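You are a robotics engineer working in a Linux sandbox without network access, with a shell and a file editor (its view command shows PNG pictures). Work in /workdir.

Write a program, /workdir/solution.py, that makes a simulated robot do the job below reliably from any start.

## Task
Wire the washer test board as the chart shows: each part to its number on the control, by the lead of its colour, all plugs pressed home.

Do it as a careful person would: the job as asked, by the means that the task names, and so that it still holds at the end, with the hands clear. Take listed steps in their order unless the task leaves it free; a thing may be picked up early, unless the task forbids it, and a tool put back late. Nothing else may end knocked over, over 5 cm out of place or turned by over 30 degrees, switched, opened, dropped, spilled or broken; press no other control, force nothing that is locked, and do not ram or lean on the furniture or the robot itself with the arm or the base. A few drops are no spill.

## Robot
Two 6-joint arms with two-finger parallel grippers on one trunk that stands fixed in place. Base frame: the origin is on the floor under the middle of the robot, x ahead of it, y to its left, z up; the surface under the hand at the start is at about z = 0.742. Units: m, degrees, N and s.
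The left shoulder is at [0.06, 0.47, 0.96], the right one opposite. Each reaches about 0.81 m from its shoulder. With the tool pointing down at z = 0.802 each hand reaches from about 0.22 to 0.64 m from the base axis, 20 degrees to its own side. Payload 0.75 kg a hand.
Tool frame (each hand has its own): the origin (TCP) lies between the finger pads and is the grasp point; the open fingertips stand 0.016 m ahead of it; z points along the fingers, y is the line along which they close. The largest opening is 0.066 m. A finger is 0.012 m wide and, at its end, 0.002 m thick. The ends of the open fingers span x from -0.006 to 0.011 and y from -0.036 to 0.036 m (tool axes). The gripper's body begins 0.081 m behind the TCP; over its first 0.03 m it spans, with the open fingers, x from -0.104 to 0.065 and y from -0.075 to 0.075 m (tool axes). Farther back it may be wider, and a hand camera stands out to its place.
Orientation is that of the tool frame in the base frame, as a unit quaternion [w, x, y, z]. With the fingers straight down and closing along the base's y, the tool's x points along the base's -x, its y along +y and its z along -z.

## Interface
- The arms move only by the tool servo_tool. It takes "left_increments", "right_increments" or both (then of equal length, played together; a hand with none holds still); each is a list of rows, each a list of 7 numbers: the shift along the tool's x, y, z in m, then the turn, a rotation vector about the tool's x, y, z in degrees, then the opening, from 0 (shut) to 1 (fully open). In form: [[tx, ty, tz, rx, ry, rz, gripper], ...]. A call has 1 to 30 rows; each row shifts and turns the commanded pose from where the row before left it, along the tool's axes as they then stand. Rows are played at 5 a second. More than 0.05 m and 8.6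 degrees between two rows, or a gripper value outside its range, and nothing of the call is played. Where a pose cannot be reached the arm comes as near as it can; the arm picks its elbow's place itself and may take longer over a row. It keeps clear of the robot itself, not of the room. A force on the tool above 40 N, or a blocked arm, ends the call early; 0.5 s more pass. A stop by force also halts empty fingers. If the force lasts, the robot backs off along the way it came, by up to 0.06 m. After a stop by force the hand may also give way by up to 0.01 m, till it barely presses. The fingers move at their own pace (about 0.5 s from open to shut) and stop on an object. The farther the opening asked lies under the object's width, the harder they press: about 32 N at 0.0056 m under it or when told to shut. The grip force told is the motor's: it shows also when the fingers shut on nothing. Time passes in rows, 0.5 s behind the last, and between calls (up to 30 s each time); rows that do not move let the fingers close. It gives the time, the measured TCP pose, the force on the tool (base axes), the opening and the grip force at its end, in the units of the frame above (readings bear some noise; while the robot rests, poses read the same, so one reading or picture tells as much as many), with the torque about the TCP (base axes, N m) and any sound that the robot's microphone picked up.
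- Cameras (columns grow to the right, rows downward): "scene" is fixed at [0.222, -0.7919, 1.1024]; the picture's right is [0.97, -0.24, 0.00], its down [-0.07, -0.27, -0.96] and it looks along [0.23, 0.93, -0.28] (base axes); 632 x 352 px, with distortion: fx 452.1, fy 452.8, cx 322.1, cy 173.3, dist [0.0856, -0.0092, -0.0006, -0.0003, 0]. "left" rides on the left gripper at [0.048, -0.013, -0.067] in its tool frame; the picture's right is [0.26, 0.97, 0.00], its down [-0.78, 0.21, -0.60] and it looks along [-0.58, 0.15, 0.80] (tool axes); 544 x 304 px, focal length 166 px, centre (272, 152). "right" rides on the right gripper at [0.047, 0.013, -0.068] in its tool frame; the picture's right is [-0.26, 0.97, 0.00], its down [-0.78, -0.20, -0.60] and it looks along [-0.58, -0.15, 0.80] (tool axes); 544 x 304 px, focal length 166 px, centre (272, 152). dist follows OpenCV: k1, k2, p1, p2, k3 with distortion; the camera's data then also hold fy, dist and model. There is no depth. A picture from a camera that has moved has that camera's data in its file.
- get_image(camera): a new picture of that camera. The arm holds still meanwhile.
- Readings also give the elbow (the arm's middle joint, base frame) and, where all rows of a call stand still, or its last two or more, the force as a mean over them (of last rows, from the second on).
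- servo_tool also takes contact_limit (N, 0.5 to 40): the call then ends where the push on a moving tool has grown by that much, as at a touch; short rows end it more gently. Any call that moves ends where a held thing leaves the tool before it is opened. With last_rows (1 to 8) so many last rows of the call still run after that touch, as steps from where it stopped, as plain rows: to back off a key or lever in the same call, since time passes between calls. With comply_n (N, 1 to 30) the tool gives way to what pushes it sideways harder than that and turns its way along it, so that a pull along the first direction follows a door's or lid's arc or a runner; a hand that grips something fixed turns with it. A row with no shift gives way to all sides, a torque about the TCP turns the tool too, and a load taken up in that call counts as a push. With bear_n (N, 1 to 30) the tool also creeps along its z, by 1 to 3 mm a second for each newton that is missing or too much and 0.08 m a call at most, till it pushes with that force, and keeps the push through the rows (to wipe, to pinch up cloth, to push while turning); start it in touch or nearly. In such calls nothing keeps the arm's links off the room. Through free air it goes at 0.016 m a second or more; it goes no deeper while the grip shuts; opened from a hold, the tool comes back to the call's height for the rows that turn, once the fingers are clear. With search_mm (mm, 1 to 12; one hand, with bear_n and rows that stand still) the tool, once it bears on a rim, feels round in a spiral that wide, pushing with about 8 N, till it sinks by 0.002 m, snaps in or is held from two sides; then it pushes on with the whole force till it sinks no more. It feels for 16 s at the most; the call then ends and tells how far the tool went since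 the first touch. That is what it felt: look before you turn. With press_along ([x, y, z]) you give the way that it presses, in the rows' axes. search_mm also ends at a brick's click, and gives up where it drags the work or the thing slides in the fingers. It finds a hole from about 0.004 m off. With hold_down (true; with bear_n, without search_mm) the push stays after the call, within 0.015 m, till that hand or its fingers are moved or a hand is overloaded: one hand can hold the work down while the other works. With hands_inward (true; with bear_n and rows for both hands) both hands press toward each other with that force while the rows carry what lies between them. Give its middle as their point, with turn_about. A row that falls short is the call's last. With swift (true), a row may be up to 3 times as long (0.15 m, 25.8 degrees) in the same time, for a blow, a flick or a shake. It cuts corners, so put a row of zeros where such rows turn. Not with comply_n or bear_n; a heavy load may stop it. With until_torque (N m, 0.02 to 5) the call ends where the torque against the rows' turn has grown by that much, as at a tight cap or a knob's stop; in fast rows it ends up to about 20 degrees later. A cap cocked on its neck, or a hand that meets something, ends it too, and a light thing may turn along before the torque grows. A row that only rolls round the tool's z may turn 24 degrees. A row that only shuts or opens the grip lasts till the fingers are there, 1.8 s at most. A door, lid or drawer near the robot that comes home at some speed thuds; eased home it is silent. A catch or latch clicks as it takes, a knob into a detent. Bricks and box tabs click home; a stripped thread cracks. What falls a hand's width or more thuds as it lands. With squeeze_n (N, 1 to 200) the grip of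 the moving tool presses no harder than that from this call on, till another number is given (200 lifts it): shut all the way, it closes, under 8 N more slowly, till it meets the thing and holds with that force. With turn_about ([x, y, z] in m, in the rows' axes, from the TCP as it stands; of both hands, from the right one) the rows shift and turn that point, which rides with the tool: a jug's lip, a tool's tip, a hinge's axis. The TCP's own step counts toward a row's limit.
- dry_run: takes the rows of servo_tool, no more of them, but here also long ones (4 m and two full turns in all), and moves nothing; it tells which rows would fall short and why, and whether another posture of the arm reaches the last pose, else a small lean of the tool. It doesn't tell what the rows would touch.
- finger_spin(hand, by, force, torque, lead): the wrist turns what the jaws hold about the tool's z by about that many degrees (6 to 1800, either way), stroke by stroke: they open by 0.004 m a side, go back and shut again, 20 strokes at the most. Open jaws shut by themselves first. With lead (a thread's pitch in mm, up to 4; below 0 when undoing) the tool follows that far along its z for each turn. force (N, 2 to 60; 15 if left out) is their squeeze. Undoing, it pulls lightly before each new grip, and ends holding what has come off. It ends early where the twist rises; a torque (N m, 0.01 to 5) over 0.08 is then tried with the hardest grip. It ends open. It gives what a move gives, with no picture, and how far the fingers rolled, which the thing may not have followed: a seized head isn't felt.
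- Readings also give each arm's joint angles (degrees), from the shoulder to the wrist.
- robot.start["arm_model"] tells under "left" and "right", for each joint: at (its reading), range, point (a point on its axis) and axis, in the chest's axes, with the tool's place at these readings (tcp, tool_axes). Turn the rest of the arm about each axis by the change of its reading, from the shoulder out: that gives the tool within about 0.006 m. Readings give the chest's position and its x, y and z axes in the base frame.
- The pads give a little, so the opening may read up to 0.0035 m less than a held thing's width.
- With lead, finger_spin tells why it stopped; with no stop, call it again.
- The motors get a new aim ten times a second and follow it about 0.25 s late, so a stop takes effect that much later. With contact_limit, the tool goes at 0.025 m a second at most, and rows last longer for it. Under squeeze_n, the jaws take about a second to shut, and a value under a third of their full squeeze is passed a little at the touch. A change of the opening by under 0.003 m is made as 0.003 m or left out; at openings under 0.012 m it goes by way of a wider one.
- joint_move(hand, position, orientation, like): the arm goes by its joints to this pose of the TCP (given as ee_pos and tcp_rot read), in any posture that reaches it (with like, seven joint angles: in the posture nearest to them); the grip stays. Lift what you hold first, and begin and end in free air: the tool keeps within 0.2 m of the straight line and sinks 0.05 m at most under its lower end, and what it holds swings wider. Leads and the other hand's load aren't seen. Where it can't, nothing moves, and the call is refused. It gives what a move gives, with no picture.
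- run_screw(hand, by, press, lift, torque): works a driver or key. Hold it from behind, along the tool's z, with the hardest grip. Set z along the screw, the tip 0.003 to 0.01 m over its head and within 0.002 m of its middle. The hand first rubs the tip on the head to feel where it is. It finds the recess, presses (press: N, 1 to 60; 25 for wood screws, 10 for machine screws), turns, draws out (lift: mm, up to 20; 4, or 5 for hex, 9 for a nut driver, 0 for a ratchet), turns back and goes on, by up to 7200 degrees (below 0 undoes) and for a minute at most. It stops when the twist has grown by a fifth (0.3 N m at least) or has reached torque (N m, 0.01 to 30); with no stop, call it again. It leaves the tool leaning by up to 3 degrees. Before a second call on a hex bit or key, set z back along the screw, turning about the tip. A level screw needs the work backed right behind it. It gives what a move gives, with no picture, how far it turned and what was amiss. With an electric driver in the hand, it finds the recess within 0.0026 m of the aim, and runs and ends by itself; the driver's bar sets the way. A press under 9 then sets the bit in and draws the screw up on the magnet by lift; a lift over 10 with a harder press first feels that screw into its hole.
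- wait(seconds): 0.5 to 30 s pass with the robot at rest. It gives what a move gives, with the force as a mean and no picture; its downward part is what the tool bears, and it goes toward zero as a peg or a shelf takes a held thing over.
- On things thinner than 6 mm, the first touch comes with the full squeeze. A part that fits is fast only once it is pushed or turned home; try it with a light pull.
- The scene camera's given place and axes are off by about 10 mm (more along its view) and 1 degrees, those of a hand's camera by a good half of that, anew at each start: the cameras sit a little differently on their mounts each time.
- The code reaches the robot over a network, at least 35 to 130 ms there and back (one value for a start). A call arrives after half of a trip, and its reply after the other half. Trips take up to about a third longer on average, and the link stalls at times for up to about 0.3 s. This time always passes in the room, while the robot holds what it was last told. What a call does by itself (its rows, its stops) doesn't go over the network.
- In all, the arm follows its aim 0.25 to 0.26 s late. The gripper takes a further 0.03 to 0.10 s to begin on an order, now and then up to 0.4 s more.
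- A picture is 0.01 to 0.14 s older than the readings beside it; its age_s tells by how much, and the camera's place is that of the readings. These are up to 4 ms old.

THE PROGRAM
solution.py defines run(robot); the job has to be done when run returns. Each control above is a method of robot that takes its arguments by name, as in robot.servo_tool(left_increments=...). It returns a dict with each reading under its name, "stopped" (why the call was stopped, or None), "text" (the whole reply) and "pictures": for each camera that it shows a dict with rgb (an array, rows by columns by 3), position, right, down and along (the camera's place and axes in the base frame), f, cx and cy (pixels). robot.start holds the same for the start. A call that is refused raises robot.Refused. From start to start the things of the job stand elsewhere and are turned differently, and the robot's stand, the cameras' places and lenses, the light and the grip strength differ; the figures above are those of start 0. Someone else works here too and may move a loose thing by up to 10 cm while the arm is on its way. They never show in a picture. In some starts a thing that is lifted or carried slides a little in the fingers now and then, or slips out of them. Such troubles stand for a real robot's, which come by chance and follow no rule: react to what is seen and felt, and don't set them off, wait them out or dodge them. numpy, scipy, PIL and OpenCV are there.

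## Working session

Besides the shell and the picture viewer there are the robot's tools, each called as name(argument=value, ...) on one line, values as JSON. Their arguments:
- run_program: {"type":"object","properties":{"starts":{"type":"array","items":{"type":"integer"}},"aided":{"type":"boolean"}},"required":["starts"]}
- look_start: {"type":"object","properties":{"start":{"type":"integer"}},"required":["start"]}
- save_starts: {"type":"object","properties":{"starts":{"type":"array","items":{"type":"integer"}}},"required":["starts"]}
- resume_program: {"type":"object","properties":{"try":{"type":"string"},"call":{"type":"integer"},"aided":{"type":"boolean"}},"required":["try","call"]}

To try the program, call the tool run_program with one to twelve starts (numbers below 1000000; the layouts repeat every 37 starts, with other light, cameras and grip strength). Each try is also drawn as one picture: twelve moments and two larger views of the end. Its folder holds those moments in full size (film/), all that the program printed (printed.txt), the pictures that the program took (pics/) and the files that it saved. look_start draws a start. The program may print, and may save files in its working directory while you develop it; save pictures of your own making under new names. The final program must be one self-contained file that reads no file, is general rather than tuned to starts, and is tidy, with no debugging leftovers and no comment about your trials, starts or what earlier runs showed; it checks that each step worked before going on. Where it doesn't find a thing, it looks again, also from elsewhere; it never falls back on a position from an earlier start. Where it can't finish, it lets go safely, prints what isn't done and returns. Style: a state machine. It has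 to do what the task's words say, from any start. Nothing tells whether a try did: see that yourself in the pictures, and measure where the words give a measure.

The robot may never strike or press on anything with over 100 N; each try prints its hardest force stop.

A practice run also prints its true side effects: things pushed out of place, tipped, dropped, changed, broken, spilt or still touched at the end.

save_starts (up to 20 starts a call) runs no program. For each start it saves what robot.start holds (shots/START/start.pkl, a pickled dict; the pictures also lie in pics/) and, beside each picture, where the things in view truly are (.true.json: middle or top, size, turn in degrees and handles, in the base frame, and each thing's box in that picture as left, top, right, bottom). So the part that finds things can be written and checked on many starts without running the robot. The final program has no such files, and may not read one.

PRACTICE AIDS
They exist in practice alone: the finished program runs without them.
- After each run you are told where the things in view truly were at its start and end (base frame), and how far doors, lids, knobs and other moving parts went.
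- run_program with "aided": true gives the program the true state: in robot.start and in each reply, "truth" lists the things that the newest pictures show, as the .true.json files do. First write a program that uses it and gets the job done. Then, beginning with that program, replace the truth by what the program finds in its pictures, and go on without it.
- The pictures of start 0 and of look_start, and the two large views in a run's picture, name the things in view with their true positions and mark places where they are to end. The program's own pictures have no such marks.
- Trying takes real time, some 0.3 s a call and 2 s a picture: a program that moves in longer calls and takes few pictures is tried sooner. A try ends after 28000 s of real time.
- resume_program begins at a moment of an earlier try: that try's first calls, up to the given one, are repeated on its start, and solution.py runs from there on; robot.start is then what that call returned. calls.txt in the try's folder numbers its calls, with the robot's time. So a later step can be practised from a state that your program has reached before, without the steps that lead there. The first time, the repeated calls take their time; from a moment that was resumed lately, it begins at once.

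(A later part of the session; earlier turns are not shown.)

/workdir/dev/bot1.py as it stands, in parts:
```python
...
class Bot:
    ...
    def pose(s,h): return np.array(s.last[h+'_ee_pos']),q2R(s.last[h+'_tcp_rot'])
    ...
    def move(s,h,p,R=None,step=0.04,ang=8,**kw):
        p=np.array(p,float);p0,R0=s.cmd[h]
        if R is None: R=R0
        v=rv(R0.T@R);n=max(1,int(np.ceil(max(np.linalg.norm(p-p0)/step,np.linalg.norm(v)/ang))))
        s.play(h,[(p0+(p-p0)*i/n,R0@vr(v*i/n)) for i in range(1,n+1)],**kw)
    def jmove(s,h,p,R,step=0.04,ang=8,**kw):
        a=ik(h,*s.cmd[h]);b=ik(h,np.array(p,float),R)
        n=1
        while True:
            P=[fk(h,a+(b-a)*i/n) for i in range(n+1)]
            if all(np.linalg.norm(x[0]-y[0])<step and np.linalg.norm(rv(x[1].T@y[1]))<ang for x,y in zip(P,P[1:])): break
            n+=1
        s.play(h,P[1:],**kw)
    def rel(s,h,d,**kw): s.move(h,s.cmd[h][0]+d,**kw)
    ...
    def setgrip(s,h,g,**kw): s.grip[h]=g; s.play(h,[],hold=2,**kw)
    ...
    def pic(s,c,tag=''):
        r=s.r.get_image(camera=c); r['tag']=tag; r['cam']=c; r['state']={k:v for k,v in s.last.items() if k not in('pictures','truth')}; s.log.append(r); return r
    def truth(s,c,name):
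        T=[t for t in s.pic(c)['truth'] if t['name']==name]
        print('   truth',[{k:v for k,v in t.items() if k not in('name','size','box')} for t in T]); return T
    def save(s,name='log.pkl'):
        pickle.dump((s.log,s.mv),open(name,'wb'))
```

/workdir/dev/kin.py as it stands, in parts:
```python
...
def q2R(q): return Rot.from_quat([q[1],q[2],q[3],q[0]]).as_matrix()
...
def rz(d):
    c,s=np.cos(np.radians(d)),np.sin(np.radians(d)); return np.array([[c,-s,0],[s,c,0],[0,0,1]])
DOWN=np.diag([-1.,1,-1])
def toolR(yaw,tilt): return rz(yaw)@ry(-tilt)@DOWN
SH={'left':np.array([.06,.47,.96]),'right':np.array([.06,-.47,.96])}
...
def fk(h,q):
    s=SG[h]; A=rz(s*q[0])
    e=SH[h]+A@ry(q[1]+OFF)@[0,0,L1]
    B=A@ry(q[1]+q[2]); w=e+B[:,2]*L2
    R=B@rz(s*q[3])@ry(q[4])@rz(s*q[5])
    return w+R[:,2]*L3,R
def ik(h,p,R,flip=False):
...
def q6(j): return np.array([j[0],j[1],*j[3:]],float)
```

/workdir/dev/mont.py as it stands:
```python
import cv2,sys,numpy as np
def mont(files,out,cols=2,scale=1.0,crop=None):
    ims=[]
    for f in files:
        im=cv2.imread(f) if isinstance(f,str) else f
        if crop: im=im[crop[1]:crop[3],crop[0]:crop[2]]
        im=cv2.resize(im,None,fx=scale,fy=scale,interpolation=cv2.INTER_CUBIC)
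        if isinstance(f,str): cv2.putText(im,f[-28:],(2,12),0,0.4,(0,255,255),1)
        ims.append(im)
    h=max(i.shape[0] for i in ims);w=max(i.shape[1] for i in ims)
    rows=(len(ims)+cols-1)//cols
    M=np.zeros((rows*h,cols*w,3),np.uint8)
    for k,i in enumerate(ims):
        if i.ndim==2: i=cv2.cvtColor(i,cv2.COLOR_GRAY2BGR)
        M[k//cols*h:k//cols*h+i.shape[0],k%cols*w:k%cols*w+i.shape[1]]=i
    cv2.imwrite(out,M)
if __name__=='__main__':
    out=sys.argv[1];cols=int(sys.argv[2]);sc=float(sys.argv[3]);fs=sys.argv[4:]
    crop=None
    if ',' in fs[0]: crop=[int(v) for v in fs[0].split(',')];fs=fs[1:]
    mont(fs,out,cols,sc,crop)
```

run_program(starts=[0,1], aided=true)

```text
start 0: the program ran to its end; ended at 235 s after 128 calls; force stops 0; side effects: none; picture: runs/006_start0/film.png
truly, at the start (base frame, m): yellow lead middle [0.561, 0.438, 0.744]; yellow plug middle [0.516, 0.343, 0.748], turned 168.0 degrees; yellow plug middle [0.563, 0.333, 0.748], turned 168.0 degrees; red lead middle [0.433, -0.283, 0.744]; red plug middle [0.358, -0.209, 0.748], turned 32.0 degrees; red plug middle [0.398, -0.184, 0.748], turned 32.0 degrees; blue lead middle [0.28, 0.435, 0.744]; blue plug middle [0.279, 0.329, 0.748], turned -167.0 degrees; blue plug middle [0.326, 0.34, 0.748], turned -167.0 degrees; green lead middle [0.638, -0.256, 0.744]; green plug middle [0.548, -0.2, 0.748], turned 45.0 degrees; green plug middle [0.582, -0.166, 0.748], turned 45.0 degrees; black lead middle [0.385, 0.461, 0.744]; black plug middle [0.363, 0.357, 0.748], turned -179.0 degrees; black plug middle [0.411, 0.358, 0.748], turned -179.0 degrees
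truly, at the end (base frame, m): yellow lead middle [0.561, 0.438, 0.744]; yellow plug middle [0.516, 0.343, 0.748], turned 168.0 degrees; yellow plug middle [0.563, 0.333, 0.748], turned 168.0 degrees; red lead middle [0.433, -0.283, 0.744]; red plug middle [0.358, -0.209, 0.748], turned 32.0 degrees; red plug middle [0.398, -0.184, 0.748], turned 32.0 degrees; blue lead middle [0.28, 0.435, 0.744]; blue plug middle [0.279, 0.329, 0.748], turned -167.0 degrees; blue plug middle [0.326, 0.34, 0.748], turned -167.0 degrees; green lead middle [0.638, -0.256, 0.744]; green plug middle [0.548, -0.2, 0.748], turned 45.0 degrees; green plug middle [0.582, -0.166, 0.748], turned 45.0 degrees; black lead middle [0.385, 0.461, 0.744]; black plug middle [0.363, 0.357, 0.748], turned -179.0 degrees; black plug middle [0.411, 0.358, 0.748], turned -179.0 degrees; wiring chart middle [0.737, 0.121, 0.874], turned -78.0 degrees

start 1: the program ran to its end; ended at 239 s after 128 calls; force stops 0; side effects: none; picture: runs/006_start1/film.png
truly, at the start (base frame, m): yellow lead middle [0.626, 0.43, 0.736]; yellow plug middle [0.578, 0.335, 0.739], turned 166.0 degrees; yellow plug middle [0.625, 0.324, 0.739], turned 166.0 degrees; red lead middle [0.43, -0.321, 0.736]; red plug middle [0.426, -0.216, 0.739], turned -11.0 degrees; red plug middle [0.473, -0.225, 0.739], turned -11.0 degrees; blue lead middle [0.4, 0.426, 0.736]; blue plug middle [0.356, 0.33, 0.739], turned 169.0 degrees; blue plug middle [0.403, 0.32, 0.739], turned 169.0 degrees; green lead middle [0.56, -0.347, 0.736]; green plug middle [0.549, -0.241, 0.739], turned -7.0 degrees; green plug middle [0.597, -0.248, 0.739], turned -7.0 degrees; black lead middle [0.487, 0.439, 0.736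]; black plug middle [0.471, 0.334, 0.739], turned -176.0 degrees; black plug middle [0.519, 0.338, 0.739], turned -176.0 degrees
truly, at the end (base frame, m): yellow lead middle [0.626, 0.43, 0.736]; yellow plug middle [0.578, 0.335, 0.739], turned 166.0 degrees; yellow plug middle [0.625, 0.324, 0.739], turned 166.0 degrees; red lead middle [0.43, -0.321, 0.736]; red plug middle [0.426, -0.216, 0.739], turned -11.0 degrees; red plug middle [0.473, -0.225, 0.739], turned -11.0 degrees; blue lead middle [0.4, 0.426, 0.736]; blue plug middle [0.356, 0.33, 0.739], turned 169.0 degrees; blue plug middle [0.403, 0.32, 0.739], turned 169.0 degrees; green lead middle [0.56, -0.347, 0.736]; green plug middle [0.549, -0.241, 0.739], turned -7.0 degrees; green plug middle [0.597, -0.248, 0.739], turned -7.0 degrees; black lead middle [0.487, 0.439, 0.736]; black plug middle [0.471, 0.334, 0.739], turned -176.0 degrees; black plug middle [0.519, 0.338, 0.739], turned -176.0 degrees; wiring chart middle [0.805, 0.026, 0.866], turned -80.0 degrees
```

```bash
cd /workdir/dev; python3 -c "import matplotlib; print(matplotlib.__version__)"; pip list 2>/dev/null | head -30; which gcc g++ cc; cat > plot.py <<'E'
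import cv2,numpy as np
COL=[(200,0,0),(0,0,220),(0,150,0),(0,150,200),(150,0,150),(0,0,0)]
def scatter(series,title='',xl=None,yl=None,W=300,H=220):
    im=np.full((H,W,3),255,np.uint8)
    X=np.concatenate([s[0] for s in series]);Y=np.concatenate([s[1] for s in series])
    xl=xl or (X.min(),X.max());yl=yl or (Y.min(),Y.max())
    f=lambda x,y:(int(5+(np.clip(x,*xl)-xl[0])/(xl[1]-xl[0]+1e-12)*(W-10)),int(H-15-(np.clip(y,*yl)-yl[0])/(yl[1]-yl[0]+1e-12)*(H-30)))
    cv2.line(im,f(0,yl[0]),f(0,yl[1]),(200,200,200));cv2.line(im,f(xl[0],0),f(xl[1],0),(200,200,200))
    for k,(x,y) in enumerate(series):
        for a,b in zip(x,y): cv2.circle(im,f(a,b),2,COL[k%6],-1)
    cv2.putText(im,f'{title} y {yl[0]:.2f}..{yl[1]:.2f}',(2,11),0,.4,(0,0,0));cv2.putText(im,f'x {xl[0]:.2f}..{xl[1]:.2f}',(2,H-3),0,.4,(0,0,0));cv2.rectangle(im,(0,0),(W-1,H-1),(0,0,0))
    return im
E
cat > fric.py <<'E'
from kin import *
from plot import *
from mont import mont
import pickle
def jac(h,q):
    p,R=fk(h,q);J=np.zeros((6,6))
    for i in range(6):
        a,A=fk(h,q+np.eye(6)[i]*.01);J[:,i]=np.r_[a-p,Rot.from_matrix(A@R.T).as_rotvec()]/np.radians(.01)
    return J
D=[]
for s in (0,1):
    log,mv=pickle.load(open(f'../runs/006_start{s}/log.pkl','rb'))
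    for h in SH:
        M=[m for m in mv if m[0]==h]
        qc=np.array([ik(h,m[1],m[2]) for m in M]);q=np.array([q6(m[4][h+'_joint angles']) for m in M])
        tau=np.array([-jac(h,a).T@np.r_[m[4].get(h+'_mean force',m[4][h+'_contact_force']),m[4][h+'_ft_torque']] for a,m in zip(q,M)])
        D.append((qc,q,tau))
ims=[scatter([((qc[1:]-q[:-1])[:,i],(qc-q)[1:,i]) for qc,q,t in D],f'j{i} err vs demand',xl=(-4,4)) for i in range(6)]
ims+=[scatter([((qc-q)[:,i],t[:,i]) for qc,q,t in D],f'j{i} tau vs err') for i in range(6)]
ims+=[scatter([(np.arange(len(q)),(qc-q)[:,i]) for qc,q,t in D],f'j{i} err vs n') for i in range(6)]
mont(ims,'../view/a.png',6)
E
python3 fric.py
```

```text
Traceback (most recent call last):
  File "<string>", line 1, in <module>
    import matplotlib; print(matplotlib.__version__)
    ^^^^^^^^^^^^^^^^^
ModuleNotFoundError: No module named 'matplotlib'
which: no gcc in (/usr/local/sbin:/usr/local/bin:/usr/sbin:/usr/bin:/sbin:/bin)
which: no g++ in (/usr/local/sbin:/usr/local/bin:/usr/sbin:/usr/bin:/sbin:/bin)
which: no cc in (/usr/local/sbin:/usr/local/bin:/usr/sbin:/usr/bin:/sbin:/bin)
```

View /workdir/view/a.png

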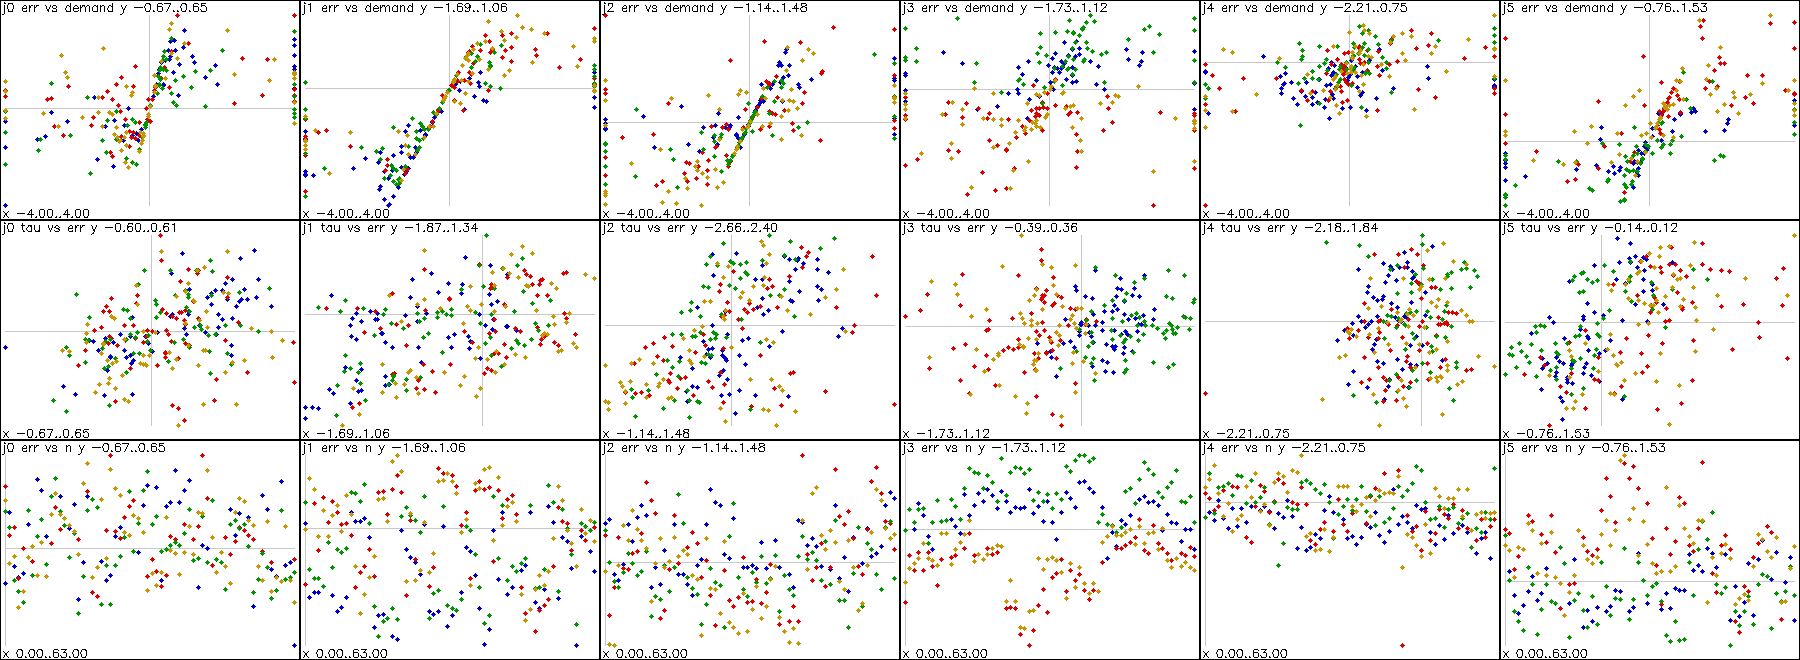

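```bash
cd /workdir/dev; cat > fric2.py <<'E'
from kin import *
from plot import *
from mont import mont
import pickle
from scipy.optimize import least_squares
np.set_printoptions(suppress=True,linewidth=200)
def jac(h,q):
    p,R=fk(h,q);J=np.zeros((6,6))
    for i in range(6):
        a,A=fk(h,q+np.eye(6)[i]*.01);J[:,i]=np.r_[a-p,Rot.from_matrix(A@R.T).as_rotvec()]/np.radians(.01)
    return J
D=[]
for s in (0,1):
    log,mv=pickle.load(open(f'../runs/006_start{s}/log.pkl','rb'))
    for h in SH:
        M=[m for m in mv if m[0]==h]
        st=pickle.load(open(f'../shots/{s}/start.pkl','rb'));p0=np.array(st[h+'_ee_pos'])
        q=np.array([q6(m[4][h+'_joint angles']) for m in M])
        tau=np.array([-jac(h,a).T@np.r_[m[4][h+'_contact_force'],m[4][h+'_ft_torque']] for a,m in zip(q,M)])
        def QC(x):
            A=Rot.from_rotvec(np.radians(x[3:6])).as_matrix()
            return np.array([ik(h,A@(m[1]-p0)+p0+x[:3]/1000,A@m[2]) for m in M])
        def res(x): return np.r_[((QC(x)-q)-tau*x[6:12]).ravel(),x[:6]*1e-3]
        r=least_squares(res,np.r_[np.zeros(6),np.ones(6)*.5],loss='soft_l1',f_scale=.2)
        print(s,h,r.x.round(2),r.fun[:-6].reshape(-1,6).std(0).round(2),np.degrees(Rot.from_matrix(DOWN@q2R(st[h+'_tcp_rot']).T).as_rotvec()).round(2))
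        D.append((QC(r.x),q,tau))
ims=[scatter([((qc[1:]-q[:-1])[:,i],(qc-q)[1:,i]) for qc,q,t in D],f'j{i} err vs demand',xl=(-4,4)) for i in range(6)]
ims+=[scatter([((qc-q)[:,i],t[:,i]) for qc,q,t in D],f'j{i} tau vs err') for i in range(6)]
ims+=[scatter([(np.diff(q[:,i]),t[1:,i]) for qc,q,t in D],f'j{i} tau vs dq',xl=(-4,4)) for i in range(6)]
mont(ims,'../view/a.png',6)
E
python3 fric2.py
```

```text
0 left [ 1.47 -0.13 -0.34  0.33  0.06  0.05  0.49  0.61  0.21  0.32  0.02  3.31] [0.21 0.48 0.31 0.31 0.22 0.23] [-0.46 -0.8   0.11]
0 right [ 0.21  1.33  4.99  0.81 -0.15  0.12  0.05  0.4   0.31  0.3   0.09  3.94] [0.19 0.61 0.44 0.21 0.36 0.28] [ 1.03 -0.8  -0.46]
1 left [ 0.52  0.55 -0.04  0.34 -0.27  0.02  0.16  0.55  0.19  1.2   0.03  3.43] [0.24 0.57 0.28 0.32 0.3  0.31] [-0.46 -1.26  0.11]
1 right [-0.06  0.5   4.51  0.7  -0.18  0.11  0.21  0.29  0.25  0.18  0.05  3.49] [0.23 0.57 0.4  0.2  0.31 0.21] [ 1.15 -0.92 -0.57]
```

View /workdir/view/a.png

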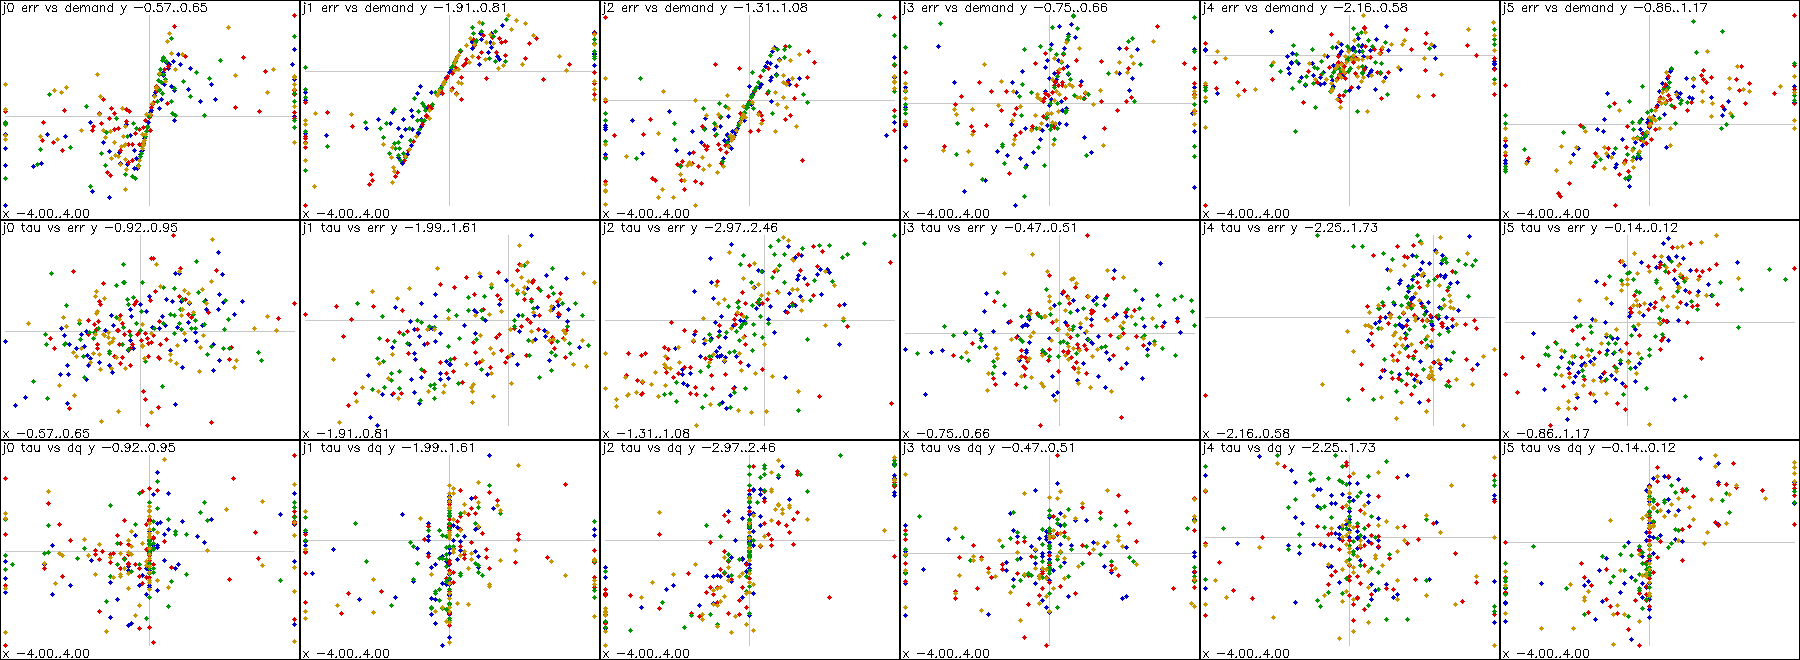

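```bash
cd /workdir; cat dev/kin.py dev/bot1.py > solution.py; cat >> solution.py <<'E'
def run(robot):
    b=Bot(robot);b.quiet=True
    h='right'
    b.cmd[h]=(b.cmd[h][0],DOWN)
    b.jmove(h,[.48,-.1,.88],toolR(0,55),hold=3)
    q0=ik(h,*b.cmd[h])
    def go(d):
        b.move(h,*fk(h,q0+d))
        print(np.round(d,2),(q6(b.last[h+'_joint angles'])-q0).round(1),b.last[h+'_contact_force'],b.last[h+'_ft_torque'])
    for j,seq in [(1,[0,.4,.8,1.2,1.6,2,2.4,2,1.6,1.2,.8,.4,0,-.4,-.8,0]),(0,[.2,.4,.6,.8,1,.8,.6,.4,.2,0]),(2,[.4,.8,1.2,1.6,1.2,.8,.4,0,-.4]),(4,[.3,.6,.9,1.2,.9,.6,.3,0])]:
        for a in seq: go(np.eye(6)[j]*a)
    for i in range(2):
        b.last=robot.wait(seconds=5);print((q6(b.last[h+'_joint angles'])-q0).round(1),b.last[h+'_contact_force'])
E
```

```text
(no output)
```

run_program(starts=[0], aided=true)

```text
start 0: the program ran to its end; ended at 48 s after 46 calls; force stops 0; side effects: none; picture: runs/007_start0/film.png
truly, at the start (base frame, m): yellow lead middle [0.561, 0.438, 0.744]; yellow plug middle [0.516, 0.343, 0.748], turned 168.0 degrees; yellow plug middle [0.563, 0.333, 0.748], turned 168.0 degrees; red lead middle [0.433, -0.283, 0.744]; red plug middle [0.358, -0.209, 0.748], turned 32.0 degrees; red plug middle [0.398, -0.184, 0.748], turned 32.0 degrees; blue lead middle [0.28, 0.435, 0.744]; blue plug middle [0.279, 0.329, 0.748], turned -167.0 degrees; blue plug middle [0.326, 0.34, 0.748], turned -167.0 degrees; green lead middle [0.638, -0.256, 0.744]; green plug middle [0.548, -0.2, 0.748], turned 45.0 degrees; green plug middle [0.582, -0.166, 0.748], turned 45.0 degrees; black lead middle [0.385, 0.461, 0.744]; black plug middle [0.363, 0.357, 0.748], turned -179.0 degrees; black plug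 middle [0.411, 0.358, 0.748], turned -179.0 degrees
truly, at the end (base frame, m): yellow lead middle [0.561, 0.438, 0.744]; yellow plug middle [0.516, 0.343, 0.748], turned 168.0 degrees; yellow plug middle [0.563, 0.333, 0.748], turned 168.0 degrees; red lead middle [0.433, -0.283, 0.744]; red plug middle [0.358, -0.209, 0.748], turned 32.0 degrees; red plug middle [0.398, -0.184, 0.748], turned 32.0 degrees; blue lead middle [0.28, 0.435, 0.744]; blue plug middle [0.279, 0.329, 0.748], turned -167.0 degrees; blue plug middle [0.326, 0.34, 0.748], turned -167.0 degrees; green lead middle [0.638, -0.256, 0.744]; green plug middle [0.548, -0.2, 0.748], turned 45.0 degrees; green plug middle [0.582, -0.166, 0.748], turned 45.0 degrees; black lead middle [0.385, 0.461, 0.744]; black plug middle [0.363, 0.357, 0.748], turned -179.0 degrees; black plug middle [0.411, 0.358, 0.748], turned -179.0 degrees; wiring chart middle [0.737, 0.121, 0.874], turned -78.0 degrees
] [0.03, -0.02, 0.05]
[0.6 0.  0.  0.  0.  0. ] [ 0.3  0.  -0.2  1.7 -0.2 -2.3] [0.6, -0.6, -0.2] [0.03, -0.01, 0.09]
[0.8 0.  0.  0.  0.  0. ] [ 0.5  0.  -0.2  1.3 -0.2 -2. ] [1.4, 0.8, -0.6] [-0.03, 0.01, 0.03]
[1. 0. 0. 0. 0. 0.] [ 0.6  0.  -0.2  1.8 -0.2 -2.6] [0.4, 0.0, -1.3] [0.01, -0.05, -0.01]
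[0.8 0.  0.  0.  0.  0. ] [ 0.6  0.  -0.2  1.8 -0.4 -2.8] [0.1, 0.1, -0.5] [-0.01, 0.03, -0.02]
[0.6 0.  0.  0.  0.  0. ] [ 0.6  0.  -0.2  1.6 -0.3 -2.7] [1.0, 2.4, -0.4] [-0.05, 0.06, -0.01]
[0.4 0.  0.  0.  0.  0. ] [ 0.4  0.  -0.2  1.8 -0.4 -2.7] [-2.0, -0.7, -0.1] [0.05, -0.03, 0.01]
[0.2 0.  0.  0.  0.  0. ] [ 0.3  0.  -0.2  1.9 -0.4 -2.7] [0.2, 0.5, -0.5] [0.04, 0.0, -0.05]
[0. 0. 0. 0. 0. 0.] [ 0.3  0.  -0.2  1.9 -0.2 -2.7] [-0.6, 0.0, 0.0] [0.03, 0.08, 0.06]
[0.  0.  0.4 0.  0.  0. ] [ 0.2  0.  -0.2  1.6 -0.2 -2.1] [0.4, 0.6, -0.3] [0.06, -0.04, 0.03]
[0.  0.  0.8 0.  0.  0. ] [ 0.2  0.   0.1  1.8 -0.2 -2.3] [1.4, 3.4, -0.5] [0.01, -0.08, -0.06]
[0.  0.  1.2 0.  0.  0. ] [ 0.1  0.   0.7  1.8 -0.3 -2.4] [1.8, 3.0, -0.3] [0.0, -0.03, -0.12]
[0.  0.  1.6 0.  0.  0. ] [ 0.   0.   1.   1.8 -0.4 -2.5] [1.2, 2.7, -0.2] [0.0, -0.07, -0.04]
[0.  0.  1.2 0.  0.  0. ] [ 0.   0.   1.2  1.5 -0.4 -2.5] [1.1, 2.9, -0.4] [-0.04, 0.03, 0.01]
[0.  0.  0.8 0.  0.  0. ] [ 0.   0.   1.1  1.7 -0.3 -2.5] [-1.8, -1.7, -1.4] [0.02, 0.08, 0.07]
[0.  0.  0.4 0.  0.  0. ] [ 0.   0.   0.5  1.9 -0.2 -2.8] [-1.7, -2.2, -1.2] [0.01, -0.05, -0.04]
[0. 0. 0. 0. 0. 0.] [ 0.   0.   0.3  1.9 -0.2 -2.8] [-1.1, -2.0, -1.9] [0.0, -0.02, -0.02]
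[-0.  -0.  -0.4 -0.  -0.  -0. ] [ 0.   0.   0.1  1.9 -0.3 -2.8] [-1.2, -1.1, -0.9] [-0.05, 0.01, -0.07]
[0.  0.  0.  0.  0.3 0. ] [ 0.   0.   0.1  1.9 -0.3 -2.6] [1.8, 2.4, -2.2] [0.0, 0.08, 0.05]
[0.  0.  0.  0.  0.6 0. ] [ 0.   0.   0.1  2.   0.1 -2.5] [0.0, 0.7, -1.1] [0.05, 0.01, 0.06]
[0.  0.  0.  0.  0.9 0. ] [ 0.   0.   0.1  1.5  0.6 -2.4] [1.0, 0.5, -2.0] [0.01, 0.06, 0.06]
[0.  0.  0.  0.  1.2 0. ] [ 0.   0.   0.1  1.5  0.6 -2.4] [0.6, 0.8, -1.8] [0.02, 0.07, 0.11]
[0.  0.  0.  0.  0.9 0. ] [ 0.   0.   0.1  1.5  0.7 -2.4] [1.0, -0.3, -0.5] [0.01, 0.09, 0.06]
[0.  0.  0.  0.  0.6 0. ] [ 0.   0.   0.1  1.7  0.5 -2.4] [-1.6, -2.5, -0.4] [-0.05, -0.07, -0.04]
[0.  0.  0.  0.  0.3 0. ] [ 0.   0.   0.   1.8  0.5 -2.4] [-2.4, -3.1, -0.2] [-0.03, -0.05, 0.03]
[0. 0. 0. 0. 0. 0.] [ 0.   0.   0.   2.   0.  -2.8] [-2.0, -0.7, -0.4] [-0.05, -0.01, -0.03]
[ 0.   0.   0.   1.6 -0.2 -2.4] [-0.8, -0.4, 0.5]
[ 0.   0.   0.   1.6 -0.2 -2.4] [-0.4, -0.1, -0.4]
```

```bash
cd /workdir; head -27 runs/007_start0/printed.txt
```

```text
[0. 0. 0. 0. 0. 0.] [-0.4 -0.5 -0.7  2.  -0.2 -3.1] [0.1, -0.5, 2.1] [-0.06, 0.0, -0.03]
[0.  0.4 0.  0.  0.  0. ] [-0.4 -0.2 -0.5  1.4 -0.3 -2.3] [0.4, 0.9, 2.7] [-0.1, 0.04, -0.05]
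[0.  0.8 0.  0.  0.  0. ] [-0.3  0.2 -0.5  2.2 -0.2 -2.8] [-0.9, -2.7, 1.4] [0.1, -0.03, 0.06]
[0.  1.2 0.  0.  0.  0. ] [-0.3  0.6 -0.5  2.1 -0.3 -2.8] [-1.5, -0.9, 2.6] [-0.03, 0.01, -0.11]
[0.  1.6 0.  0.  0.  0. ] [-0.3  1.  -0.5  1.7 -0.3 -2.7] [-0.2, -0.7, 2.2] [-0.03, 0.02, 0.07]
[0. 2. 0. 0. 0. 0.] [-0.3  1.3 -0.4  1.6 -0.3 -2.4] [0.4, 0.1, 1.6] [0.01, 0.07, 0.06]
[0.  2.4 0.  0.  0.  0. ] [-0.3  1.7 -0.3  1.3 -0.3 -2. ] [1.3, 0.8, 1.9] [0.01, 0.04, -0.1]
[0. 2. 0. 0. 0. 0.] [-0.3  1.7 -0.3  1.4 -0.3 -2.3] [1.8, 1.5, 0.0] [-0.01, -0.04, 0.11]
[0.  1.6 0.  0.  0.  0. ] [-0.3  1.7 -0.2  1.5 -0.2 -2.3] [2.4, 3.3, 0.5] [-0.05, 0.02, -0.04]
[0.  1.2 0.  0.  0.  0. ] [-0.3  1.7 -0.2  1.5 -0.3 -2.3] [3.9, 3.4, -3.2] [0.07, -0.04, -0.01]
[0.  0.8 0.  0.  0.  0. ] [-0.3  1.6 -0.2  1.8 -0.2 -2.6] [2.8, 2.9, -3.9] [0.04, -0.04, 0.11]
[0.  0.4 0.  0.  0.  0. ] [-0.3  1.  -0.2  1.8 -0.6 -2.6] [4.3, 5.4, -3.7] [0.0, -0.01, -0.1]
[0. 0. 0. 0. 0. 0.] [-0.3  0.9 -0.2  1.5 -0.3 -2.4] [1.4, 2.1, -4.2] [0.04, 0.0, 0.07]
[-0.  -0.4 -0.  -0.  -0.  -0. ] [-0.3  0.5 -0.2  1.8 -0.3 -2.6] [1.3, 2.9, -4.0] [-0.02, -0.02, 0.0]
[-0.  -0.8 -0.  -0.  -0.  -0. ] [-0.3  0.  -0.2  1.5 -0.4 -2.7] [0.5, 3.0, -2.2] [-0.06, -0.04, -0.03]
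[0. 0. 0. 0. 0. 0.] [-0.3  0.  -0.2  1.4 -0.3 -2.3] [-0.1, -1.5, -0.2] [0.03, 0.03, 0.07]
[0.2 0.  0.  0.  0.  0. ] [-0.1  0.  -0.2  1.4 -0.2 -2.3] [0.4, -0.2, -0.2] [-0.09, -0.04, -0.01]
[0.4 0.  0.  0.  0.  0. ] [ 0.   0.  -0.2  1.6 -0.4 -2.3] [0.7, 0.3, -0.9] [0.03, -0.02, 0.05]
[0.6 0.  0.  0.  0.  0. ] [ 0.3  0.  -0.2  1.7 -0.2 -2.3] [0.6, -0.6, -0.2] [0.03, -0.01, 0.09]
[0.8 0.  0.  0.  0.  0. ] [ 0.5  0.  -0.2  1.3 -0.2 -2. ] [1.4, 0.8, -0.6] [-0.03, 0.01, 0.03]
[1. 0. 0. 0. 0. 0.] [ 0.6  0.  -0.2  1.8 -0.2 -2.6] [0.4, 0.0, -1.3] [0.01, -0.05, -0.01]
[0.8 0.  0.  0.  0.  0. ] [ 0.6  0.  -0.2  1.8 -0.4 -2.8] [0.1, 0.1, -0.5] [-0.01, 0.03, -0.02]
[0.6 0.  0.  0.  0.  0. ] [ 0.6  0.  -0.2  1.6 -0.3 -2.7] [1.0, 2.4, -0.4] [-0.05, 0.06, -0.01]
[0.4 0.  0.  0.  0.  0. ] [ 0.4  0.  -0.2  1.8 -0.4 -2.7] [-2.0, -0.7, -0.1] [0.05, -0.03, 0.01]
[0.2 0.  0.  0.  0.  0. ] [ 0.3  0.  -0.2  1.9 -0.4 -2.7] [0.2, 0.5, -0.5] [0.04, 0.0, -0.05]
[0. 0. 0. 0. 0. 0.] [ 0.3  0.  -0.2  1.9 -0.2 -2.7] [-0.6, 0.0, 0.0] [0.03, 0.08, 0.06]
[0.  0.  0.4 0.  0.  0. ] [ 0.2  0.  -0.2  1.6 -0.2 -2.1] [0.4, 0.6, -0.3] [0.06, -0.04, 0.03]
```

```bash
cd /workdir; cat > dev/bot2.py <<'E'
DB=np.array([.28,.65,.42,.15,.12,.25])
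class Bot2(Bot):
    def __init__(s,robot):
        super().__init__(robot); s.slack={h:np.zeros(6) for h in SH}
    def q(s,h): 
        q=ik(h,*s.pose(h)); return q if q is not None else q6(s.last[h+'_joint angles'])
    def play(s,h,path,hold=0,**kw):
        q0=s.q(h);c0=ik(h,*s.cmd[h]);sl=s.slack[h]
        super().play(h,path,hold,**kw)
        c=c0;moved=np.zeros(6)
        for P in path:
            c1=ik(h,*P);n=np.clip(sl+c1-c,-DB,DB);moved+=c1-c-(n-sl);sl=n;c=c1
        dq=s.q(h)-q0
        if len(path)<=2: sl=np.where(abs(dq)>.12,np.sign(dq)*DB,np.clip(sl-0*moved,-DB,DB))
        s.slack[h]=sl
    def fine(s,h,p,R,n=4,tol=.001):
        for i in range(n):
            a,A=s.pose(h)
            if np.linalg.norm(a-p)<tol: break
            d=ik(h,p,R)-s.q(h)
            want=np.where(abs(d)>.07,np.sign(d)*DB*.9,s.slack[h]*.5)
            s.move(h,*fk(h,ik(h,*s.cmd[h])+d+want-s.slack[h]))
E
cat dev/kin.py dev/bot1.py dev/bot2.py > solution.py; cat >> solution.py <<'E'
def run(robot):
    b=Bot2(robot)
    h='right';name='green plug'
    S=np.array([.3935,.0735,.7872])+rz(5)@[.1347,-.104,0]
    for k in range(2):
        T=max(b.truth(h,name),key=lambda t:t['centre'][2])
        p,R=b.pose(h)
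        b.fine(h,p+S+[0,0,.0205+.005]-T['centre'],R)
    b.truth(h,name)
    R=b.pose(h)[1]
    b.play(h,[],hold=5,bear_n=15,search_mm=5,press_along=[float(v) for v in R.T@[0,0,-1]]);print(b.last['text'][:600])
    b.truth(h,name);b.pic('scene')
    b.play(h,[],hold=5,bear_n=28,press_along=[float(v) for v in R.T@[0,0,-1]])
    b.truth(h,name);b.pic('scene')
    b.setgrip(h,.5);b.truth(h,name)
    b.rel(h,[-.04,0,.04],step=.01);b.truth(h,name);b.pic('scene')
    b.save()
E
tail -4 runs/005_start0/calls.txt
```

```text
29 20.7 s get_image
30 20.7 s get_image
31 24.1 s servo_tool
32 24.2 s get_image
```

resume_program(try="005_start0", call=28, aided=true)

```text
start 0: the program ran to its end; ended at 50 s after 21 calls; force stops 0; side effects: none; picture: runs/008_start0/film.png
truly, at the start (base frame, m): yellow lead middle [0.561, 0.438, 0.744]; yellow plug middle [0.516, 0.343, 0.748], turned 168.0 degrees; yellow plug middle [0.563, 0.333, 0.748], turned 168.0 degrees; red lead middle [0.433, -0.283, 0.744]; red plug middle [0.358, -0.209, 0.748], turned 32.0 degrees; red plug middle [0.398, -0.184, 0.748], turned 32.0 degrees; blue lead middle [0.28, 0.435, 0.744]; blue plug middle [0.279, 0.329, 0.748], turned -167.0 degrees; blue plug middle [0.326, 0.34, 0.748], turned -167.0 degrees; green lead middle [0.638, -0.256, 0.744]; green plug middle [0.548, -0.2, 0.748], turned 45.0 degrees; green plug middle [0.582, -0.166, 0.748], turned 45.0 degrees; black lead middle [0.385, 0.461, 0.744]; black plug middle [0.363, 0.357, 0.748], turned -179.0 degrees; black plug middle [0.411, 0.358, 0.748], turned -179.0 degrees
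truly, at the end (base frame, m): yellow lead middle [0.561, 0.438, 0.744]; yellow plug middle [0.516, 0.343, 0.748], turned 168.0 degrees; yellow plug middle [0.563, 0.333, 0.748], turned 168.0 degrees; red lead middle [0.433, -0.283, 0.744]; red plug middle [0.358, -0.209, 0.748], turned 32.0 degrees; red plug middle [0.398, -0.184, 0.748], turned 32.0 degrees; blue lead middle [0.28, 0.435, 0.744]; blue plug middle [0.279, 0.329, 0.748], turned -167.0 degrees; blue plug middle [0.326, 0.34, 0.748], turned -167.0 degrees; green lead middle [0.613, -0.007, 0.755]; green plug middle [0.543, -0.018, 0.794], turned 68.0 degrees; green plug middle [0.587, -0.113, 0.748], turned 170.0 degrees; black lead middle [0.385, 0.461, 0.744]; black plug middle [0.363, 0.357, 0.748], turned -179.0 degrees; black plug middle [0.411, 0.358, 0.748], turned -179.0 degrees; wiring chart middle [0.737, 0.121, 0.874], turned -78.0 degrees

r t 25.4 at [ 0.5311 -0.0262  0.811 ] err [  2.3  -6.7 -10.2] [-1.   0.5 -0.4] F [3.8, 4.5, -4.0] gap 0.0169 q [ 55.  54.  71. -79.  41. 108.] 
r t 26.1 at [ 0.5311 -0.0259  0.8113] err [  0.   -8.4 -11.3] [-0.5  1.1 -1. ] F [-0.6, -0.4, -3.3] gap 0.0169 q [ 55.  54.  71. -79.  41. 108.] 
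   truth [{'centre': [0.537, -0.02, 0.812], 'yaw': 97.0, 'tilt': 2, 'foot_top_z': [0.791, 0.833]}, {'centre': [0.577, -0.115, 0.753], 'yaw': 84.0, 'tilt': 75, 'foot_top_z': [0.739, 0.767]}]
r t 45.0 at [ 0.5337 -0.0237  0.8047] err [  2.6  -6.2 -17.9] [ 1.5 -2.7 -0.4] F [-5.1, -6.3, 16.7] gap 0.0169 q [ 55.  56.  72. -88.  41. 118.] 
   >> ['the right tool went since the first touch: [-0.0029, -0.0042, -0.003]']
time: 45.0
left_ee_pos: [0.3323, 0.3177, 1.0533]
left_tcp_rot: [-0.008, 0.001, 1.0, 0.004]
left_contact_force: [1.1, -0.9, 0.3]
left_mean force: [0.43, -0.67, -0.03]
left_ft_torque: [0.02, -0.05, 0.01]
left_finger_gap: 0.066
left_gripper_force: 0.2
left_joint angles: [29.2, -8.2, 0.0, 100.6, 0.1, 88.7, 29.0]
left_elbow: [0.0739, 0.4619, 1.2651]
right_ee_pos: [0.5337, -0.0237, 0.8047]
right_tcp_rot: [0.512, -0.035, 0.857, 0.041]
right_contact_force: [-5.1, -6.3, 16.7]
right_mean force: [0.23, 0.15, 8.79]
right_ft_torque: [-0.12, -0.1, 0.02]
right_finger_gap: 0.0169
right_gripper_force: 32.2
rig
   truth [{'centre': [0.54, -0.018, 0.808], 'yaw': 98.0, 'tilt': 14, 'foot_top_z': [0.787, 0.829]}, {'centre': [0.579, -0.116, 0.754], 'yaw': 133.0, 'tilt': 78, 'foot_top_z': [0.74, 0.768]}]
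r t 46.9 at [ 0.5372 -0.0196  0.8046] err [ 3.5  4.1 -0.1] [ 0.3 -1.3 -0. ] F [-8.8, -8.3, 23.4] gap 0.0169 q [ 55.  57.  70. -90.  41. 119.] 
   truth [{'centre': [0.544, -0.014, 0.808], 'yaw': 98.0, 'tilt': 13, 'foot_top_z': [0.787, 0.83]}, {'centre': [0.579, -0.116, 0.754], 'yaw': 133.0, 'tilt': 78, 'foot_top_z': [0.74, 0.768]}]
r t 48.2 at [ 0.5356 -0.0137  0.8049] err [-1.6  5.9  0.3] [ 0.3 -0.2  1. ] F [-1.8, -0.5, 20.1] gap 0.0326 q [ 55.  57.  70. -90.  41. 119.] 
   truth [{'centre': [0.548, -0.012, 0.794], 'yaw': 60.0, 'tilt': 90, 'foot_top_z': [0.788, 0.8]}, {'centre': [0.587, -0.113, 0.748], 'yaw': 170.0, 'tilt': 90, 'foot_top_z': [0.742, 0.754]}]
r t 50.0 at [ 0.5025 -0.0359  0.8055] err [  5.3 -16.3 -39.1] [-1.3  3.  -1.1] F [6.5, 4.4, 1.1] gap 0.033 q [ 57.  51.  80. -88.  43. 120.] 
   truth [{'centre': [0.543, -0.018, 0.794], 'yaw': 68.0, 'tilt': 90, 'foot_top_z': [0.788, 0.8]}, {'centre': [0.587, -0.113, 0.748], 'yaw': 170.0, 'tilt': 90, 'foot_top_z': [0.742, 0.754]}]
```

```bash
cd /workdir; head -12 runs/008_start0/printed.txt | cut -c1-200; P=runs/008_start0/pics; python3 dev/mont.py view/a.png 3 3 170,70,370,220 $(ls $P/*right.png | grep -v 000_ | tail -6)
```

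```text
   truth [{'centre': [0.543, -0.012, 0.825], 'yaw': 97.0, 'tilt': 2, 'foot_top_z': [0.804, 0.846]}, {'centre': [0.577, -0.115, 0.753], 'yaw': 84.0, 'tilt': 75, 'foot_top_z': [0.739, 0.767]}]
r t 21.5 at [ 0.5317 -0.027   0.8099] err [ 2.4 -4.6 -6.7] [-0.6  0.4 -0.7] F [4.6, 6.2, -4.0] gap 0.0169 q [ 55.  54.  70. -78.  41. 107.] 
r t 22.2 at [ 0.5301 -0.0267  0.8086] err [  0.5  -7.  -11. ] [-0.8  0.8 -0.9] F [2.4, 3.7, -3.8] gap 0.0169 q [ 55.  54.  70. -78.  41. 107.] 
r t 23.0 at [ 0.5312 -0.0237  0.8121] err [ -2.7  -7.5 -15.5] [-0.8  1.3 -0.7] F [0.4, 0.3, -3.5] gap 0.0169 q [ 55.  54.  70. -79.  41. 107.] 
   truth [{'centre': [0.537, -0.017, 0.813], 'yaw': 97.0, 'tilt': 2, 'foot_top_z': [0.792, 0.833]}, {'centre': [0.577, -0.115, 0.753], 'yaw': 84.0, 'tilt': 75, 'foot_top_z': [0.739, 0.767]}]
r t 23.8 at [ 0.5314 -0.0241  0.813 ] err [-0.6 -2.7 -8.4] [-0.8  0.5 -0.3] F [4.5, 6.1, -3.5] gap 0.0169 q [ 55.  54.  70. -79.  41. 107.] 
r t 24.6 at [ 0.5318 -0.0254  0.8103] err [-1.6 -1.5 -9.1] [-1.1  0.4  0.1] F [4.7, 6.7, -4.2] gap 0.0169 q [ 55.  54.  71. -79.  40. 107.] 
r t 25.4 at [ 0.5311 -0.0262  0.811 ] err [  2.3  -6.7 -10.2] [-1.   0.5 -0.4] F [3.8, 4.5, -4.0] gap 0.0169 q [ 55.  54.  71. -79.  41. 108.] 
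r t 26.1 at [ 0.5311 -0.0259  0.8113] err [  0.   -8.4 -11.3] [-0.5  1.1 -1. ] F [-0.6, -0.4, -3.3] gap 0.0169 q [ 55.  54.  71. -79.  41. 108.] 
   truth [{'centre': [0.537, -0.02, 0.812], 'yaw': 97.0, 'tilt': 2, 'foot_top_z': [0.791, 0.833]}, {'centre': [0.577, -0.115, 0.753], 'yaw': 84.0, 'tilt': 75, 'foot_top_z': [0.739, 0.767]}]
r t 45.0 at [ 0.5337 -0.0237  0.8047] err [  2.6  -6.2 -17.9] [ 1.5 -2.7 -0.4] F [-5.1, -6.3, 16.7] gap 0.0169 q [ 55.  56.  72. -88.  41. 118.] 
   >> ['the right tool went since the first touch: [-0.0029, -0.0042, -0.003]']
```

View /workdir/view/a.png

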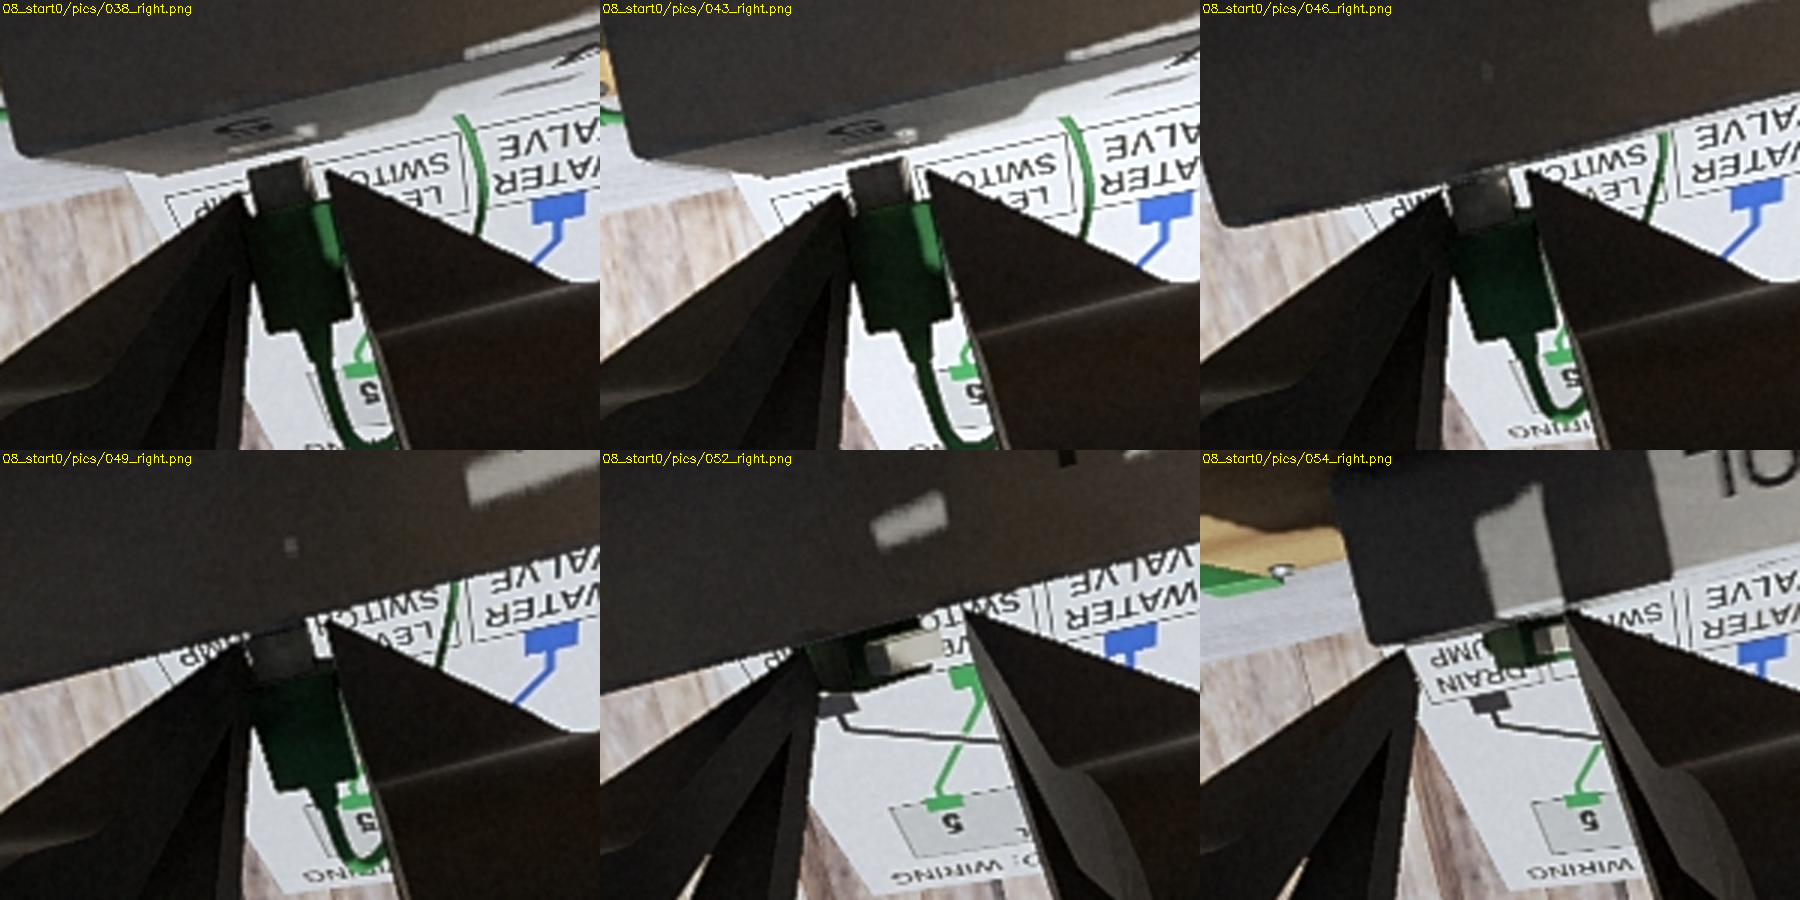

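```bash
cd /workdir; cat >> dev/bot2.py <<'E'
KP=np.array([43,265,227,78,37,10.4])
def jac(h,q):
    p,R=fk(h,q);J=np.zeros((6,6))
    for i in range(6):
        a,A=fk(h,q+np.eye(6)[i]*.01);J[:,i]=np.r_[a-p,Rot.from_matrix(A@R.T).as_rotvec()]/np.radians(.01)
    return J
def dq_force(h,q,F): return np.degrees(jac(h,q)[:3].T@F/KP)
def qmove(b,h,q,n=1,**kw):
    a=ik(h,*b.cmd[h]); b.play(h,[fk(h,a+(q-a)*i/n) for i in range(1,n+1)],**kw)
E
cat dev/kin.py dev/bot1.py dev/bot2.py > solution.py; cat >> solution.py <<'E'
def run(robot):
    b=Bot2(robot)
    h='right';name='green plug'
    c=np.array([.548,-.2,.748]);R=toolR(45-90,-40);ax=rz(45)@[0,1,0]
    g=c+[0,0,0.005]-ax*0.010
    b.grip[h]=0.55;b.quiet=True
    b.jmove(h,g+[0,0,.05],R)
    b.move(h,g+[0,0,.012],R,step=.01);b.fine(h,g+[0,0,.006],R)
    b.fine(h,g,R);b.pic(h);b.pic('scene');b.quiet=False
    b.setgrip(h,0);b.truth(h,name);b.quiet=True
    b.rel(h,[0,0,.12],step=.02)
    S=np.array([.3935,.0735,.7872])+rz(5)@[.1347,-.104,0]
    R2=toolR(4,49)
    b.jmove(h,S+[0,0,.08],R2)
    b.move(h,S+[0,0,.045],R2,step=.01)
    def tr():
        T=max([t for t in b.pic(h)['truth'] if t['name']==name],key=lambda t:t['centre'][2])
        e=T['centre']-S-[0,0,.0205]
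        print('  tip',(e*1000).round(1),T['yaw'],T['tilt'],'tcp',((b.pose(h)[0]-S)*1000).round(1),'F',b.last[h+'_contact_force'])
        return e
    e=tr();P=b.pose(h)[0]-e
    for off in [(0,0),(2,0),(-2,0),(0,2),(0,-2),(4,0),(-4,0)]:
        print(off)
        b.fine(h,P+[off[0]/1000,off[1]/1000,.004],R2,n=5,tol=.0008);tr()
        q0=ik(h,*b.cmd[h])
        b.rel(h,[0,0,-.016],step=.002);tr()
        qmove(b,h,ik(h,*b.cmd[h])+dq_force(h,b.q(h),[0,0,-4]),4);tr()
        qmove(b,h,q0,3);b.rel(h,[0,0,.015],step=.005)
    b.save()
E
```

```text
(no output)
```

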